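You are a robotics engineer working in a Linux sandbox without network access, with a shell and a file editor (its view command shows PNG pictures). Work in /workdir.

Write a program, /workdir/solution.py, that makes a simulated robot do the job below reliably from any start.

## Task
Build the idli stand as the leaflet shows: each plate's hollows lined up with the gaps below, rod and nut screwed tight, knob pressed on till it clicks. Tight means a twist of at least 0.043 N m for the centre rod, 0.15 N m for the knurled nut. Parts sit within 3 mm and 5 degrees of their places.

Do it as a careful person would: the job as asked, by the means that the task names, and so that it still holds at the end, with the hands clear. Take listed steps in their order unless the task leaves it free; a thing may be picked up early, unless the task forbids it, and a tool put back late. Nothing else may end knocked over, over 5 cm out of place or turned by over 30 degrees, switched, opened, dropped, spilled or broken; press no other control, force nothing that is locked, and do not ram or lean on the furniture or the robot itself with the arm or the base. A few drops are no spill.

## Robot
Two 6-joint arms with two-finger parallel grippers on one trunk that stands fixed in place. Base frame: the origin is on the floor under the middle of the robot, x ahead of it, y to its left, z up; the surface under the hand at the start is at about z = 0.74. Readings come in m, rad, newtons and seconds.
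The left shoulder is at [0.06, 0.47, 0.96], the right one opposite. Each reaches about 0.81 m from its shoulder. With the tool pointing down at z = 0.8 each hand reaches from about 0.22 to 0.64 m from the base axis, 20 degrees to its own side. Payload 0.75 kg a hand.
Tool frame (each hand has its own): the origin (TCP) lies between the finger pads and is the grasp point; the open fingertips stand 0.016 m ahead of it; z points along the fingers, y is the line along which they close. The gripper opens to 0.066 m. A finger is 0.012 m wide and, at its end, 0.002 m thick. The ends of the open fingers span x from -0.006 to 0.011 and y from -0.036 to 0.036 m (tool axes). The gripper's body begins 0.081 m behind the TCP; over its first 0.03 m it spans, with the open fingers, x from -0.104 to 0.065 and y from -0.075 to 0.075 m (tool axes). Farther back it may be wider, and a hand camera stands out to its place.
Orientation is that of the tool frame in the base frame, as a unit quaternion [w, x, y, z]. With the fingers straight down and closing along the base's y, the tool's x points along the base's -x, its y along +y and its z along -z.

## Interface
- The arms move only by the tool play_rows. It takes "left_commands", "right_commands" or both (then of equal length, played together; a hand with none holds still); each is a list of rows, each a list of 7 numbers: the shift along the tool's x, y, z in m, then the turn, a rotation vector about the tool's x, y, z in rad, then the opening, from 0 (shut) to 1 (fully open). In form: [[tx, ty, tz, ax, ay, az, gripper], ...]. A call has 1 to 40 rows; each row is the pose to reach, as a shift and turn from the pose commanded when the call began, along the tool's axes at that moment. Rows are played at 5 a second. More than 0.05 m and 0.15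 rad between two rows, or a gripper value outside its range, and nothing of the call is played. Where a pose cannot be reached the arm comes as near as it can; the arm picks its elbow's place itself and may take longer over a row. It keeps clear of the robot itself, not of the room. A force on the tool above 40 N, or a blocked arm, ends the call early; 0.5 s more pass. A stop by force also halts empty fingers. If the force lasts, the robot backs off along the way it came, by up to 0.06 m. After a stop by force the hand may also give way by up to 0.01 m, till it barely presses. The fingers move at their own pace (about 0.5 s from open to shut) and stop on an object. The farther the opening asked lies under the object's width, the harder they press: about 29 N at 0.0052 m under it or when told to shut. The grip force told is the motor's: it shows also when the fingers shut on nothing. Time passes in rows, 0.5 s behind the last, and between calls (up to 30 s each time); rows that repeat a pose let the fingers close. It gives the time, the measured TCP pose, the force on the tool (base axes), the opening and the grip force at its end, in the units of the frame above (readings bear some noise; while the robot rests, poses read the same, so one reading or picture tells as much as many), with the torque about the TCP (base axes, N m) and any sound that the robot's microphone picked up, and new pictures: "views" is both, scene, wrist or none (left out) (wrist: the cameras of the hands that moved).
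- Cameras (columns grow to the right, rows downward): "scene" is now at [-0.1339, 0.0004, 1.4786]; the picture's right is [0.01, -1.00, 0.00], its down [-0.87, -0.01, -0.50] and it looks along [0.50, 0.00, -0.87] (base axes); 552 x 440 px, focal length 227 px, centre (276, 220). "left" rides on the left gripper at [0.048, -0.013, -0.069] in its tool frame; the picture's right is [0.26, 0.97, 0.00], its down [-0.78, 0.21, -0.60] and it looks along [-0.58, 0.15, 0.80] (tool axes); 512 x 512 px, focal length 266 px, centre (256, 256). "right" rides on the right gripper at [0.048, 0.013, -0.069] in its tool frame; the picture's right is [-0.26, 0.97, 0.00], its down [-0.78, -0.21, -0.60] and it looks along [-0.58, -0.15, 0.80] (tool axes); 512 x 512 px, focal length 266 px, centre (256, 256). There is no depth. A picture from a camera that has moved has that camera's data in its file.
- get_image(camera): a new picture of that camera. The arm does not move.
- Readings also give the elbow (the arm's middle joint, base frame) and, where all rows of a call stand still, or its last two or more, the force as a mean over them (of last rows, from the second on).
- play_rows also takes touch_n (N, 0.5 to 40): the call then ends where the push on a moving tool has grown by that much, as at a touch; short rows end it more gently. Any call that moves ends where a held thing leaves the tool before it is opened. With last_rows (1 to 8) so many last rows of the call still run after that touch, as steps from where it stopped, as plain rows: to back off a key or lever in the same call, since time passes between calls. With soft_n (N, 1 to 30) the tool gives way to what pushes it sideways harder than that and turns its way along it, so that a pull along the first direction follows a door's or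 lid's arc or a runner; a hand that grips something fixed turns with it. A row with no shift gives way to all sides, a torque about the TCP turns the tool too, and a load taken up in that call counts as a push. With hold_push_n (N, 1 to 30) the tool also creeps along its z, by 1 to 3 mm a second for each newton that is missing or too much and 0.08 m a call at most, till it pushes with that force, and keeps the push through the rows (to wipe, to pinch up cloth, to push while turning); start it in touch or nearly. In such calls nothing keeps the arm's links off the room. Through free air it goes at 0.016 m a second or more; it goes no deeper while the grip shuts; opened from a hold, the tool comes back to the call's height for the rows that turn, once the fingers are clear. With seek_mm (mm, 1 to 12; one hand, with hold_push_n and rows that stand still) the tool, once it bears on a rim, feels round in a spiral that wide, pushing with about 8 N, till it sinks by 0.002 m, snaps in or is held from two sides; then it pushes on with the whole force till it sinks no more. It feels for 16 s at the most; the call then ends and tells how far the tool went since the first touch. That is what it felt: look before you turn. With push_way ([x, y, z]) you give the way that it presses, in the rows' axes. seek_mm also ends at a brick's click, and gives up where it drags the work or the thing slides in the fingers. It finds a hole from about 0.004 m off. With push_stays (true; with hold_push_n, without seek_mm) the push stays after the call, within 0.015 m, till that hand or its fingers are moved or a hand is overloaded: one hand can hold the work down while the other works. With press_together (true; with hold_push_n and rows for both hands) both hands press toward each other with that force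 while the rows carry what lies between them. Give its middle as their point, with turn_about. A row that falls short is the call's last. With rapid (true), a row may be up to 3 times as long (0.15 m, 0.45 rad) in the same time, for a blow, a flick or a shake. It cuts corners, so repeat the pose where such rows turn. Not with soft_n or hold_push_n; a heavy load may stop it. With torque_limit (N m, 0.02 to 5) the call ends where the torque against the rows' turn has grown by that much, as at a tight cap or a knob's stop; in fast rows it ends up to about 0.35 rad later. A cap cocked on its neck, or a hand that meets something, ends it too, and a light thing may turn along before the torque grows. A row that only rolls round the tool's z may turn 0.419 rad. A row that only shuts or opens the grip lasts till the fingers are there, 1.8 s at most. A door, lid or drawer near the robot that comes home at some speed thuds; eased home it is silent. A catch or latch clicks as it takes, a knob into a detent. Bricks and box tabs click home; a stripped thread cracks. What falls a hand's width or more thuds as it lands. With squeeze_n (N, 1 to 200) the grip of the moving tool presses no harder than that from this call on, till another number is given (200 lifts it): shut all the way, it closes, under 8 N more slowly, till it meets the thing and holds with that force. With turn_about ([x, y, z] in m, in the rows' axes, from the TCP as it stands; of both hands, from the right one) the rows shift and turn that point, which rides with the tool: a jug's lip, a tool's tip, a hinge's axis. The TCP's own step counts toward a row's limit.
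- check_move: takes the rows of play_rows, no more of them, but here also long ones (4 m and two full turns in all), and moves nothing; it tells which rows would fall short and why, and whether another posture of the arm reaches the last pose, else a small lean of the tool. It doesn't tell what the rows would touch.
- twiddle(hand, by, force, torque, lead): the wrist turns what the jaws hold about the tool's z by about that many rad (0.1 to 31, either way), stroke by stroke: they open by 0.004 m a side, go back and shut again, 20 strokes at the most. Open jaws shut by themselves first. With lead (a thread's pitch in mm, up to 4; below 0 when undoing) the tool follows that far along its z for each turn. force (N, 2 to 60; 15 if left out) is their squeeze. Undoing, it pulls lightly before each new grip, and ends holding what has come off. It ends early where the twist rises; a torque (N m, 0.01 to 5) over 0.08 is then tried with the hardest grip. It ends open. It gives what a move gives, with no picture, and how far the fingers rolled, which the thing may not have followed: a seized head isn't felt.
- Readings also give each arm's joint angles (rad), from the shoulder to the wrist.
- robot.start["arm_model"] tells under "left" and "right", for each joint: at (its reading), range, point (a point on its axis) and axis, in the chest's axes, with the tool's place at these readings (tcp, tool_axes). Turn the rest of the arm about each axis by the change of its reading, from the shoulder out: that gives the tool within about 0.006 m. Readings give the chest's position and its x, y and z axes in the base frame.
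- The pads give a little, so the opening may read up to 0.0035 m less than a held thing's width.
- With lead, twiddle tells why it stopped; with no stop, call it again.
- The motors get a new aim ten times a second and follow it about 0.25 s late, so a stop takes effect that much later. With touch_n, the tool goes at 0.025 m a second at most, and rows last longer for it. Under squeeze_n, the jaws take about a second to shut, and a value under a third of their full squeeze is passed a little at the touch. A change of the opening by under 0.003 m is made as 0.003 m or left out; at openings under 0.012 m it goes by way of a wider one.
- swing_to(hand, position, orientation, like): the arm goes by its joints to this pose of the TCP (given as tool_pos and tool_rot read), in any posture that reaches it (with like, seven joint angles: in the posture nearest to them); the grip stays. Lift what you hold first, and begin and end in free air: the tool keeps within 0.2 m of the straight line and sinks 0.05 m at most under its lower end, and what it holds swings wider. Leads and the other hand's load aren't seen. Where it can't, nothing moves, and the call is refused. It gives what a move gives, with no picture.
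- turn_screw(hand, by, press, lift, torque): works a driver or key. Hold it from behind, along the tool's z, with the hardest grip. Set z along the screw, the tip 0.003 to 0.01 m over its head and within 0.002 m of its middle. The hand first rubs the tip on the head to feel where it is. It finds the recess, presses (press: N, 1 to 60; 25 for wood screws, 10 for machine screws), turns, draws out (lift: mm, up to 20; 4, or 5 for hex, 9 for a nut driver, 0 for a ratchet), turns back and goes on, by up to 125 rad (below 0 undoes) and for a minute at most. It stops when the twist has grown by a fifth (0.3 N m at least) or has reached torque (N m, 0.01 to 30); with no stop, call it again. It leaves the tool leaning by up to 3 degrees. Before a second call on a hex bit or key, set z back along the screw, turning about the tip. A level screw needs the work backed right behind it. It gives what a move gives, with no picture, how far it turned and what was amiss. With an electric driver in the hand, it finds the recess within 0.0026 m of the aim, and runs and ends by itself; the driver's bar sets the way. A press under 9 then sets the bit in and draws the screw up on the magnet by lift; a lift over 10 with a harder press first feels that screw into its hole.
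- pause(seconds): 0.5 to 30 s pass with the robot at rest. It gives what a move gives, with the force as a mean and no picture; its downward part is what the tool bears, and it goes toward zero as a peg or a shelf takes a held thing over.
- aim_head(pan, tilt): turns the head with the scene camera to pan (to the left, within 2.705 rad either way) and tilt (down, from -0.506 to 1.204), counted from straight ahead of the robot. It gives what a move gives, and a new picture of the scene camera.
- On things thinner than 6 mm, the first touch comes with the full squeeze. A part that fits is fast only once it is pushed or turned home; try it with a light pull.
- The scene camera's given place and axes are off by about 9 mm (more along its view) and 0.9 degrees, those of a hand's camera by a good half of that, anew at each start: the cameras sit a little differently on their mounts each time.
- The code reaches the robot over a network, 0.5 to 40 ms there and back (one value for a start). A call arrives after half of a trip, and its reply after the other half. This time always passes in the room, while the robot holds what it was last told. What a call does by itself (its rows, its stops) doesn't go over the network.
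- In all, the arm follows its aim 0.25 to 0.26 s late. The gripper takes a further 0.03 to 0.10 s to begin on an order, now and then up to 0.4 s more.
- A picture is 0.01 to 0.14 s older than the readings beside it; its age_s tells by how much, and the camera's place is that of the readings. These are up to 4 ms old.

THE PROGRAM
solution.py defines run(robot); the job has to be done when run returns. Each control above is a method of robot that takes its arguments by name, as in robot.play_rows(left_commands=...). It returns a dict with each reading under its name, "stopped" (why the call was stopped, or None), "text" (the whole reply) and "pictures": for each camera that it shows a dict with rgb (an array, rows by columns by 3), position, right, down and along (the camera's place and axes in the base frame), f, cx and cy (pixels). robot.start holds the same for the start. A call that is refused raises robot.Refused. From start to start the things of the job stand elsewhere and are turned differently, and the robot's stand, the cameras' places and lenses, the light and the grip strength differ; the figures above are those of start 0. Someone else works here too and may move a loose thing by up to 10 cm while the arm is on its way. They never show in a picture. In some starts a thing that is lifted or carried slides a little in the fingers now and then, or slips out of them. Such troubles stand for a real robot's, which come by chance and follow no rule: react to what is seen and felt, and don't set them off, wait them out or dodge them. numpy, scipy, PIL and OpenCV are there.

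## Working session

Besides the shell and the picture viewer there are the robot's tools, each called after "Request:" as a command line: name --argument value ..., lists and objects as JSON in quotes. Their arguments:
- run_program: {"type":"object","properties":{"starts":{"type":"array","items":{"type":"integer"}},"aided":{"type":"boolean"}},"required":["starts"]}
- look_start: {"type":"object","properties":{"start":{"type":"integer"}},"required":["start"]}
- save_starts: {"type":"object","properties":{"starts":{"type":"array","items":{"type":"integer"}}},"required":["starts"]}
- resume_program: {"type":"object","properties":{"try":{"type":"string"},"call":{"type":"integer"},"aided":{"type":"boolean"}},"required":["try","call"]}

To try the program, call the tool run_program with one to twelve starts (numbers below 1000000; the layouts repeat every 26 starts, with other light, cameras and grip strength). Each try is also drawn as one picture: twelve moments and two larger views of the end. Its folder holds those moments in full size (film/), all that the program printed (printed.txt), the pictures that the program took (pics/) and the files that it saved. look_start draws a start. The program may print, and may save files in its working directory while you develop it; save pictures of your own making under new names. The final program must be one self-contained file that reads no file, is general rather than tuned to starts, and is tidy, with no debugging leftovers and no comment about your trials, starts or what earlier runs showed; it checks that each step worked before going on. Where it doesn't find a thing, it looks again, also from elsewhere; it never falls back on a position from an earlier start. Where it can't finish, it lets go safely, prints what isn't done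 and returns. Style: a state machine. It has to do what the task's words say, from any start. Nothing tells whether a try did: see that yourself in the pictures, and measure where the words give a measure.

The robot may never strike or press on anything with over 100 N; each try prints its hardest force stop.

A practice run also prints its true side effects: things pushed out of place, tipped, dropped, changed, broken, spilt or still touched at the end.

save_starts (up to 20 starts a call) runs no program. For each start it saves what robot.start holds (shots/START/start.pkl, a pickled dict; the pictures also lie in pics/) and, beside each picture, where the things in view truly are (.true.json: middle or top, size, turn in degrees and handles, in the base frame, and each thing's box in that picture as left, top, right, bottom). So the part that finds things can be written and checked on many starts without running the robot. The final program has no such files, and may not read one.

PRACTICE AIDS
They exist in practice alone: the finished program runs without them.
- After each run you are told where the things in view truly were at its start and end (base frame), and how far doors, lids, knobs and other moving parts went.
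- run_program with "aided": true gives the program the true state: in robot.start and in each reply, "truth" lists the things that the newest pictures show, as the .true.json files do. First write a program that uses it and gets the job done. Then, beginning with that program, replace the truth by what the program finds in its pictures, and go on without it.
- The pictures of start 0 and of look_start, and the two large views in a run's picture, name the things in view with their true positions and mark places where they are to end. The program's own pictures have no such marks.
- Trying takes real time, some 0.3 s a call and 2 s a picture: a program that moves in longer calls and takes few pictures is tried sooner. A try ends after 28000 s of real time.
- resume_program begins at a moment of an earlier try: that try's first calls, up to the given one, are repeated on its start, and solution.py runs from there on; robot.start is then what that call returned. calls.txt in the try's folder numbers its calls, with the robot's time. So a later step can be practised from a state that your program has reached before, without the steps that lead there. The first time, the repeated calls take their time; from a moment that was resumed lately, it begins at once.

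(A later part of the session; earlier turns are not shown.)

```bash
cd /workdir && ls && wc -l src/*.py
```

```text
alltruth.py
bak
build.py
cal1.py
cal2.py
cal3.py
design.py
det.py
dev
dims.py
dv.py
ed.py
eh0.pkl
eh1.pkl
evh.py
exp
fing.py
fo.py
holds.pkl
lg.sh
lib.py
lib_old.py
loc.py
lv.py
m.py
mkcal.py
mkhold.py
mkres.py
mont.py
nuth.py
old
pics
reg.py
reg1.txt
reg2.txt
regh.py
regh1.txt
regh2.txt
rh.py
rodh.py
rs.py
runs
shots
sim.py
site.py.txt
solution.py
src
start0
t.py
t1.py
t2.py
t3.py
t4.py
t5.py
t6.py
t7.py
t8.py
th.sh
thstat.py
v.py
verdict.py
view
yawh.py
    20 src/00_head.py
   125 src/10_kin.py
    60 src/15_view.py
   250 src/20_arm.py
   140 src/30_calib.py
   200 src/35_parts.py
   136 src/37_fit.py
   152 src/38_find.py
    89 src/40_route.py
   315 src/45_plan.py
   196 src/50_hands.py
   546 src/60_job.py
  2229 total
```

```bash
cd /workdir && cat src/60_job.py
```

```text
# ------------------------------------------------------------ state machine

LEAD = 1.25 * MM                             # of both threads
MOST_TROUBLES, MOST_DETOURS = 7, 16          # in a row, without any headway


class State(Enum):
    CALIBRATE = auto()
    SURVEY = auto()
    CHOOSE = auto()
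    EXAMINE = auto()
    PICK = auto()
    SET_DOWN = auto()
    HANG_ROD = auto()
    PLANT_ROD = auto()
    THREAD = auto()
    INSPECT = auto()
    ALIGN = auto()
    SCREW = auto()
    TIGHTEN_ROD = auto()
    TIGHTEN_NUT = auto()
    PRESS = auto()
    RECOVER = auto()
    FINISH = auto()
    DONE = auto()


class Job:
    """The states; each does one step, checks it and names the next."""

    def __init__(self, robot):
        self.robot = robot
        self.arms = [Arm(robot, side) for side in SIDES]
        self.world = self.site = self.plan = self.hold = self.views = None
        self.working = None                  # the arm that is not parked
        self.witness = None                  # the arm that last saw the stand
        self.unchecked = None                # the part that was put on or turned since then
        self.fast = []                       # the parts that have been screwed tight or pressed home
        self.troubles = self.detours = 0     # since the last headway

    def use(self, arm):
        """Park the other arm, so that only one is over the board."""
        if self.working not in (None, arm):
            travel(self.working, self.world, PARKED)
            arm.sync()
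        self.working = arm
        return arm

    def nearest(self, place):
        return min(self.arms, key=lambda arm: flat(place - SHOULDER[arm.side]))

    def calibrate(self):
        """Find the board, and learn from pictures of it where the hands and their cameras truly are."""
        for arm in self.arms:
            arm.sync()
        for arm in self.arms:
            arm.follow(arm.joint_path(arm.aim, PARKED))
        for pan, tilt in GLANCES:
            picture = self.robot.aim_head(pan=pan, tilt=tilt)["pictures"]["scene"]
            board = find_board(View(picture, np.array(picture["position"]), camera_axes(picture)))
            if board is not None:
                break
        else:
            raise Trouble("the board is not to be seen")
        self.views = []
        for arm in self.arms:
            for q in SURVEY + RANDOM.uniform(-0.05, 0.05, SURVEY.shape) * (self.troubles > 0):
                arm.follow(arm.joint_path(arm.aim, q))
                self.views.append(arm.look())
            arm.follow(arm.joint_path(arm.aim, PARKED))
        board, miss = calibrate(self.views, board)
        if miss > 1.0:
            raise Trouble("the pictures of the board don't agree")
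        self.world = World(board)
        return State.SURVEY

    def tour(self):
        """Pictures of the whole table, each time from somewhat other places."""
        views = []
        for arm in sorted(self.arms, key=lambda arm: arm is not self.working):
            self.use(arm).opening = FULL_OPENING
            for q in SURVEY + RANDOM.uniform(-0.06, 0.06, SURVEY.shape):
                if route(arm, self.world, q):
                    travel(arm, self.world, q)
                    views.append(arm.look())
        return views

    def survey(self):
        """Find the fixtures and every part that is not yet built in."""
        world = self.world
        views, self.views = self.views or self.tour(), None
        for view in views:
            hide(view, world.built)
        wanted = ORDER[len(world.built):]
        table = Map(world, views)
        known = [part for part in world.loose if part.kind in GREY]
        world.front, world.loose, world.posts = table.table_front(), [], world.posts[:0]
        for kind in (PLATE, FOOT, SOCKET, SLEEVE):
            world.loose += table.sightings(kind, 1 if kind is SOCKET else wanted.count(kind))
        world.posts = table.leaflet()
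        if ROD in wanted:
            self.find_rod(table, views)
        greys = table.sightings(NUT, 6)
        world.loose += greys
        world.posts = np.vstack([world.posts, table.pegs()])
        for socket in [part for part in world.loose if part.kind is SOCKET]:
            world.loose.remove(socket)
            world.posts = np.vstack([world.posts, [*socket.pos[:2], SOCKET.radius, socket.pos[2] + SOCKET.above]])
        found = [part for part in known if any(flat(part.pos - guess.pos) < 8 * MM for guess in greys)]
        unknown = [guess for guess in greys if all(flat(part.pos - guess.pos) >= 8 * MM for part in found)]
        found += self.tell_apart(unknown, [kind for kind in GREY if kind in wanted and all(p.kind is not kind for p in found)])
        world.loose = [part for part in world.loose if part not in greys] + found
        return State.CHOOSE

    def find_rod(self, table, views):
        """The rod stands in its socket; once it has left the fingers, it may stand in the foot or anywhere, or lie."""
        def standing(place):
            return search([Part(ROD, place)], views, [0.005, 0.005, 0, 0, 0, 0], 100)

        world = self.world
        rods = [standing(at_height(part.pos, BOARD_Z + ROD.rest)) for part in world.loose if part.kind is SOCKET]
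        if not rods or rods[0].match < 3 * LEAST_MATCH:
            rods += [standing(seat([foot], ROD)[0].pos) for foot in world.built]
            rods += [standing(at_height(spot.pos, world.floor(spot.pos) + ROD.rest)) for spot in table.sightings(NUT, 6)]
            rods += [rod_fit(guesses, views) for guesses in [table.bars()] if guesses]
        rod = max(rods, key=lambda rod: rod.score, default=None)
        if rod and rod.match > 2 * LEAST_MATCH:
            planted = world.built and not rod.fallen and flat(rod.pos - world.built[0].pos) < 10 * MM
            (world.built if planted else world.loose).append(rod)

    def close_looks(self, place):
        """Two close pictures of a place, from different sides."""
        arm = self.use(self.nearest(place))
        first = look_at(arm, self.world, place, 0.15)
        return [first, look_at(arm, self.world, place, 0.15, first)]

    def tell_apart(self, guesses, kinds):
        """Look closely at the small grey things, the likeliest first, till these kinds are among them."""
        fits, best = [], []
        for guess in sorted(guesses[:len(kinds)], key=lambda part: part.pos[1]) + guesses[len(kinds):]:
            if len(best) == len(kinds):
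                break
            views = self.close_looks(guess.pos)
            fits.append({kind: locate(self.world, kind, guess.pos, views) for kind in kinds})
            choices = [[fit[kind] for fit, kind in zip(order, kinds) if fit and fit[kind].match > 2 * LEAST_MATCH]
                       for order in itertools.permutations(fits + [None] * (len(kinds) - 1), len(kinds))]
            best = max(choices, key=lambda parts: sum(part.score for part in parts))
        return best

    def choose(self):
        """Decide what comes next."""
        world, self.detours = self.world, self.detours + 1
        last = world.built[-1].kind if world.built else None
        if last in (ROD, NUT, KNOB) and last not in self.fast:
            return State.PRESS if last is KNOB else State.SCREW
        if last is KNOB:
            return State.FINISH
        if last and abs(self.misturn()) > 2.0 * DEG:
            return State.ALIGN
        self.site = self.site or choose_site(self.arms, world)
        self.plan = clearing_plan(self.arms, world, self.site)
        if self.plan:
            return State.PICK
        kind = ORDER[len(world.built)]
        parts = [part for part in world.loose if part.kind is kind]
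        if not parts:
            raise Trouble("no %s is to be seen" % kind.name)
        goal, rise = (self.site, 0.0) if kind is FOOT else seat(world.built, kind)
        self.plan = fetch_plan(self.arms, world, parts, goal, rise, self.site)
        if self.plan is None and not all(part.match for part in parts):
            return State.EXAMINE
        self.plan = self.plan or freeing_plan(self.arms, world, parts, self.site)
        if self.plan is None:
            raise Trouble("there is no way to bring the %s" % kind.name)
        return State.PICK

    def examine(self):
        """Look closely at the wanted parts; they may lie otherwise than it seemed from afar."""
        for part in self.world.loose:
            if part.kind is ORDER[len(self.world.built)] and not part.match:
                self.sight(part, self.close_looks(at_height(part.pos, min(part.pos[2], BOARD_Z + 0.02))))
        return State.CHOOSE

    def see_stand(self, arm, view=None):
        """Take the stand's place and turn from its topmost wide part. A plate may also have turned on the rod."""
        world, wide = self.world, self.world.widest()
        seen = level_fit(wide, view or look_at(arm, world, wide.pos, 0.21))
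        if seen.match < LEAST_MATCH:
            raise Trouble("the stand is not where it was")
        turn = wrap(seen.yaw - wide.yaw, wide.kind.period)
        alone = wide.kind is PLATE and flat(seen.pos - wide.pos) < 6 * MM and (wide is self.unchecked or abs(turn) > 3 * DEG)
        for part in world.built:
            part.pos = at_height(seen.pos, part.pos[2])
            part.rot = rot_z(turn) @ part.rot if part is wide or not alone else part.rot
        self.witness, self.unchecked = arm, None
        return seen

    def sight(self, part, views):
        """Take the part's pose from these pictures; the newest has to show it. A socket shows best where its rod is."""
        socketed = part.kind is ROD and gaps(part.pos[None], self.world.posts)[0] < -10 * MM and not part.fallen
        if socketed:
            views = views[:1]
            seen = locate(self.world, SOCKET, part.pos, views)
        else:
            seen = rod_fit([part], views) if part.kind is ROD else locate(self.world, part.kind, part.pos, views)
        part.match = rated(seen, views[-1:]).match
        if part.match < LEAST_MATCH:
            raise Trouble("the %s is not where it was" % part.kind.name)
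        part.pos, part.rot = (at_height(seen.pos, part.pos[2]), part.rot) if socketed else (seen.pos, seen.rot)

    def replan(self):
        """The same move, with the grasp fitted to the part's newest pose; None if it doesn't do any more."""
        old, arm, world = self.plan, self.plan.arm, self.world
        options = grasps(arm, world, old.part)
        for option in options:
            option.cost += 0.7 * np.linalg.norm(vector_of(old.rot.T @ option.rot))
        plan = cheapest(world, options, old.goals, old.rise)
        if plan is not None:
            plan.final, self.plan = old.final, plan
        return plan

    def pick(self):
        """Look at the part from afar and from just over it, take it and lift it."""
        world, part, arm = self.world, self.plan.part, self.use(self.plan.arm)
        if world.built and self.plan.final and self.witness is not arm:
            self.see_stand(arm)
        low = at_height(part.pos, min(part.pos[2], BOARD_Z + 0.02))
        views = [look_at(arm, world, low, {PLATE: 0.21, FOOT: 0.21, ROD: 0.26}.get(part.kind, 0.15))]
        for _ in range(4):
            self.sight(part, views)
            plan = self.replan()
            if plan is None:
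                if len(views) > 1:
                    return State.CHOOSE
                views.append(look_at(arm, world, low, 0.17, views[0]))
                continue
            hover = plan.pos + (HOVER + 15 * MM * (part.kind is ROD)) * UP
            if np.linalg.norm(hover - arm.pos) < 15 * MM and np.linalg.norm(vector_of(arm.rot.T @ plan.rot)) < 0.3:
                break
            arm.opening = opening_for(part.kind) + 20 * MM
            go_to(arm, world, hover, plan.rot)
            views = views[:2] + [arm.look()]
        else:
            raise Trouble("the pose of the %s is unclear" % part.kind.name)
        hold = close_on(arm, part, plan.pos, plan.rot)
        tug(arm, part.kind)
        world.loose.remove(part)
        self.hold, arm.heard = hold, ""
        arm.line(plan.pos + HOVER * UP, plan.rot, step=0.01)
        check_hold(arm, part.kind)
        return self.delivery()

    def delivery(self):
        """The state that takes the held part to its goal."""
        part = self.plan.part
        if not self.plan.final or part.kind is FOOT:
            return State.SET_DOWN
        return State.HANG_ROD if part.fallen else State.PLANT_ROD if part.kind is ROD else State.THREAD

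    def bring(self, goals, rise):
        """Carry the held part to that far over the handiest of the goals, and see how it is held.

        Gives this goal and the picture.
        """
        arm, world, kind = self.plan.arm, self.world, self.hold.kind
        _, goal = placing(arm, world, self.hold, goals, rise, slack=2.5 * MM)
        if goal is None:
            raise Trouble("there is no way to place the %s" % kind.name)
        pos, rot = tool_for(self.hold, goal)
        pos = pos + rise * UP
        if kind is ROD and self.plan.final:
            shifts = between_legs(world.built[0], pos + rot @ arm.mount[0], goal.pos + (rise - 0.13) * UP)
            pos = next((pos + shift for shift in shifts if arm.joints_for(pos + 1.2 * shift, rot) is not None), pos)
        go_to(arm, world, pos, rot, self.hold)
        check_hold(arm, kind)
        view = arm.look()
        self.hold = seen_hold(self.hold, view)
        return goal, view

    def set_down(self):
        """Put the held part on the board."""
        arm = self.plan.arm
        goal, _ = self.bring(self.plan.goals, HOVER)
        pos, rot = tool_for(self.hold, goal)
        arm.line(pos + 6 * MM * UP, rot, step=0.012)
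        arm.settle(pos + 5 * MM * UP, rot, within=(2 * MM,) * 3)
        lower(arm, pos - 2 * MM * UP, rot, step=3 * MM)
        check_hold(arm, goal.kind)
        goal.pos = at_height(arm.point(self.hold.pos), goal.pos[2])
        self.hold = None
        (self.world.built if self.plan.final else self.world.loose).append(goal)
        let_go(arm)
        return State.INSPECT if self.plan.final else State.CHOOSE

    def hang_rod(self):
        """Loosen the grip on a rod that was taken up lying, till it has swung down."""
        arm, world, hold = self.plan.arm, self.world, hanging(self.hold)
        pos, rot = tool_for(hold, self.plan.goal)
        travel(arm, world, raised(arm, arm.aim, BOARD_Z + 0.2))
        go_to(arm, world, pos + HOVER * UP, rot, self.hold, hold)
        for squeeze in (8, 4, 200):
            arm.grip(0, rows=10, squeeze_n=squeeze)
        check_hold(arm, ROD)
        self.hold = seen_hold(hold, arm.look(), swing=0.2)
        return State.PLANT_ROD

    def foot_hangs(self, arm, view):
        """Whether the picture shows the foot on the held rod's stud rather than on the board."""
        foot, rod = self.world.built[0], carried(self.hold, arm.pos, arm.rot)
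        hide(view, [rod], 0)
        down, up = (search([Part(FOOT, pos, foot.rot)], [view], [0.006, 0.006, 0.001, 0.03, 0.03, 0.1], 1200)
                    for pos in (foot.pos, rod.pos - rod.axis * (ROD.below + FOOT.above)))
        return up.score > down.score and up.match > LEAST_MATCH

    def plant_rod(self):
        """Set the rod's stud into the foot; it has caught when the foot rises with it."""
        arm, world, foot = self.plan.arm, self.world, self.world.built[0]
        for aim in np.vstack([np.zeros(3), aims(4, 2 * MM)]):
            goal, view = self.bring(turned(seat(world.built, ROD)[0]), HOVER)
            if not self.foot_hangs(arm, view):
                self.see_stand(arm, view)
                goal.pos = at_height(foot.pos, goal.pos[2]) + aim
                pos, rot = tool_for(self.hold, goal)
                arm.line(at_height(pos, arm.pos[2] - 3 * MM), rot, step=0.012)
                lower(arm, pos + 8 * MM * UP, rot, step=6 * MM)
                lower(arm, pos - 8 * MM * UP, rot, step=3 * MM)
                self.hold.pos -= self.hold.axis * (arm.pos[2] - pos[2])
                arm.line(arm.pos + 20 * MM * UP, rot, step=0.006)
                check_hold(arm, ROD)
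                if not self.foot_hangs(arm, arm.look()):
                    continue
            pos, rot = tool_for(self.hold, goal)
            lower(arm, pos - 1 * MM * UP, rot, step=5 * MM)
            self.hold = None
            world.built.append(goal)
            let_go(arm)
            return State.SCREW
        raise Trouble("the rod doesn't catch in the foot")

    def thread(self):
        """Lower the held part over the rod's tip till it is felt to sit where it belongs."""
        arm, world, kind = self.plan.arm, self.world, self.hold.kind
        target, rise = seat(world.built, kind)
        for aim in aims(3, 2.5 * MM):
            goal, _ = self.bring(turned(target), rise + 25 * MM)
            pos, rot = tool_for(self.hold, goal)
            seated = slide_on(arm, pos + aim, rot, rise)
            check_hold(arm, kind)
            if seated:
                self.hold, self.unchecked = None, goal
                world.built.append(goal)
                let_go(arm)
                return State.INSPECT
            arm.line(pos + (rise + 25 * MM) * UP, rot, step=0.008)
        raise Trouble("the %s doesn't go down the rod" % kind.name)

    def inspect(self):
        """Look at the stand; a part that has just been put on has to show on it."""
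        world, arm = self.world, self.working
        view = look_at(arm, world, world.widest().pos, 0.21)
        if world.built[-1] is self.unchecked and not on_stand(self.unchecked, view):
            raise Trouble("the %s is not on the rod" % world.built.pop().kind.name)
        self.see_stand(arm, view)
        return State.CHOOSE

    def misturn(self):
        """How far the top plate has to turn to lie right, as long as it is free to."""
        built = self.world.built
        if built[-1].kind not in (PLATE, SLEEVE):
            return 0.0
        level = len(built) - 1 - (built[-1].kind is SLEEVE)
        return wrap(seat(built[:level], PLATE)[0].yaw - built[level].yaw, PLATE.period)

    def align(self):
        """Turn the top plate on the rod till its hollows lie over the gaps below."""
        world, plate = self.world, self.world.widest()
        goal = Part(PLATE, plate.pos, rot_z(self.misturn()) @ plate.rot)
        plan = swinging_grasp(self.arms, world, plate, self.misturn() + np.array([-0.3, 0.3]))
        arm = self.use(plan.arm)
        if self.witness is not arm:
            self.see_stand(arm)
            return State.CHOOSE
        arm.opening = opening_for(PLATE) + 20 * MM
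        go_to(arm, world, plan.pos + HOVER * UP, plan.rot)
        self.see_stand(arm, arm.look())
        pos, self.unchecked = plan.pos + plate.pos - goal.pos, plate
        hold = close_on(arm, plate, pos, plan.rot)
        arm.line(pos + 7 * MM * UP, plan.rot)
        seen = carried(seen_hold(hold, arm.look()), pos, plan.rot)      # the closing fingers may have spun it
        turn = rot_z(wrap(goal.yaw - seen.yaw, PLATE.period))
        pos, rot = plate.pos + turn @ (pos - plate.pos), turn @ plan.rot
        arm.line(pos + 5 * MM * UP, rot, step=0.01)
        lower(arm, pos - 2 * MM * UP, rot, step=3 * MM)
        plate.rot = goal.rot
        let_go(arm)
        return State.INSPECT

    def screw(self):
        """Run the rod or the nut down its thread, stroke by stroke."""
        world, part = self.world, self.world.built[-1]
        arm = self.use(self.nearest(part.pos))
        if self.witness is not arm or part.kind is ROD:
            self.see_stand(arm)
        home = seat(world.built[:-1], part.kind)[0].pos[2] - THREAD_RUN
        pos, rot = from_above(arm, part)
        arm.opening = 2 * part.kind.radius + 10 * MM
        go_to(arm, world, at_height(pos, BOARD_Z + ROD_TOP + 28 * MM), rot)
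        arm.line(pos + 3 * MM * UP, rot, step=0.008)
        if part.kind is NUT:
            arm.settle(pos, rot)
            arm.grip(0)
            if holds(arm, ROD):
                raise Trouble("the %s is not on the rod" % world.built.pop().kind.name)
        tight = False
        while part.pos[2] - home > LEAD / 10 and not tight:
            turn, tight = stroke(arm, part, min((part.pos[2] - home) / LEAD * 2 * np.pi, 2 * STROKE), FAST_STEP)
            part.pos[2] -= turn / (2 * np.pi) * LEAD
        if part.pos[2] - home > 2 * LEAD:
            raise Trouble("the %s jams before it is home" % part.kind.name)
        part.pos[2] = home
        return State.TIGHTEN_ROD if part.kind is ROD else State.TIGHTEN_NUT

    def tighten_rod(self):
        """Turn the rod by its collar till it is tight, and on to its stop, so that the nut can't drag it round later."""
        world, rod, arm = self.world, self.world.built[-1], self.working
        let_go(arm)
        for _ in range(2):
            self.see_stand(arm)
            collar = Part(COLLAR, at_height(rod.pos, BOARD_Z + COLLAR_TOP - 3 * MM))
            plan = swinging_grasp([arm], world, collar, [-COLLAR_TURN])
            arm.opening = opening_for(COLLAR)
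            go_to(arm, world, plan.pos + HOVER * UP, plan.rot)
            close_on(arm, collar, plan.pos, plan.rot)
            spare = COLLAR_TURN - swivel(arm, collar.pos, COLLAR_TURN, torque_limit=TIGHT[ROD] * TWIST_MARGIN)
            tight = spare > COLLAR_TURN / 2
            if tight:
                swivel(arm, collar.pos, spare)
                self.fast.append(ROD)
            let_go(arm)
            if tight:
                return State.INSPECT
        rod.pos[2] += LEAD
        raise Trouble("the rod doesn't get tight")

    def tighten_nut(self):
        """Turn the nut on slowly, till two strokes have ended at the twist that is asked for."""
        nut, arm = self.world.built[-1], self.working
        tight_strokes = 0
        for _ in range(5):
            tight_strokes += stroke(arm, nut, 39 * SLOW_STEP, SLOW_STEP)[1]
            if tight_strokes == 2:
                self.fast.append(NUT)
                let_go(arm)
                return State.INSPECT
        nut.pos[2] += LEAD
        raise Trouble("the nut doesn't get tight")

    def press(self):
        """Push on the knob with the shut fingers, harder and harder till it is heard to snap home."""
        knob = self.world.built[-1]
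        arm = self.use(self.nearest(knob.pos))
        if self.witness is not arm:
            self.see_stand(arm)
        rot = tool_rot(bearing(knob.pos - SHOULDER[arm.side]), 0.3)
        pos = knob.pos + KNOB.above * UP - rot @ FINGER_END
        arm.opening = 0
        go_to(arm, self.world, pos + 25 * MM * UP, rot)
        arm.line(pos + 6 * MM * UP, rot, step=0.008)
        arm.settle(pos + 4 * MM * UP, rot, within=(1 * MM,) * 3)
        if lower(arm, pos - 9 * MM * UP, rot):
            raise Trouble("the %s is not on the rod" % self.world.built.pop().kind.name)
        touching = arm.q.copy()
        for force in (12, 16, 20, 24, 28):
            arm.bear_down(force, touching)
            if "snap" in arm.heard + self.plan.arm.heard:
                self.fast.append(KNOB)
                let_go(arm)
                arm.opening = FULL_OPENING
                return State.CHOOSE
        raise Trouble("the knob doesn't click")

    def recover(self):
        """Draw back and put down what is still in the fingers; else look for it on the rod, or at everything afresh."""
        arm, world, hold = self.working, self.world, self.hold
        self.witness = None
        if world is None:
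            return State.CALIBRATE
        if self.plan:
            world.mishaps.append((self.plan.pos, self.plan.rot))
        part = hold and carried(hold, arm.pos, arm.rot)
        at_rod = hold and len(world.built) > 1 and flat(part.pos - world.built[0].pos) < 0.02
        if hold and holds(arm, hold.kind):
            rise = BOARD_Z + (ROD_TOP if at_rod else 0.03) + part.kind.rest + 15 * MM - part.pos[2]
            if rise > 0:
                arm.line(arm.pos + rise * UP, arm.rot, step=0.008)
            if part.kind not in (ROD, WASHER) or self.troubles > 4:      # these two are hard to take up from the board
                self.plan = way_down(world, self.plan, hold, self.site)
            return self.delivery()
        self.hold = None
        if at_rod:
            self.unchecked = seat(world.built, part.kind)[0]
            world.built.append(self.unchecked)
        if arm is not None:
            let_go(arm)
        return State.INSPECT if at_rod else State.SURVEY

    def finish(self):
        """Put down what is still held, take the hands out of the way, and tell what is left undone."""
        built = self.world.built if self.world else []
        undone = [part.kind.name + " not made fast" for part in built if part.kind in (ROD, NUT, KNOB) and part.kind not in self.fast]
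        undone += [kind.name + " not put on" for kind in ORDER[len(built):]]
        if undone:
            print("Not done:", ", ".join(undone))
        arm = self.working
        if arm and not arm.opening:
            with contextlib.suppress(Trouble, self.robot.Refused):
                lower(arm, at_height(arm.pos, BOARD_Z + 0.015), arm.rot, step=6 * MM)
            with contextlib.suppress(Trouble, self.robot.Refused):
                let_go(arm)
        if arm:
            with contextlib.suppress(Trouble, self.robot.Refused):
                travel(arm, self.world, PARKED)
        return State.DONE

    def headway(self):
        return len(self.world.built) + len(self.fast) if self.world else 0

    def run(self, state=State.CALIBRATE):
        while state is not State.DONE:
            before = self.headway()
            try:
                state = getattr(self, state.name.lower())()
            except (Trouble, self.robot.Refused) as trouble:
                print("%s: %s" % (state.name, trouble))
                self.troubles, state = self.troubles + 1, State.RECOVER
            if self.headway() > before:
                self.troubles = self.detours = 0
            grace = 2 * (self.hold is not None)      # to put down what is held
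            if (self.troubles > MOST_TROUBLES + grace or self.detours > MOST_DETOURS + grace) and state is not State.DONE:
                state = State.FINISH


def run(robot):
    Job(robot).run()
```

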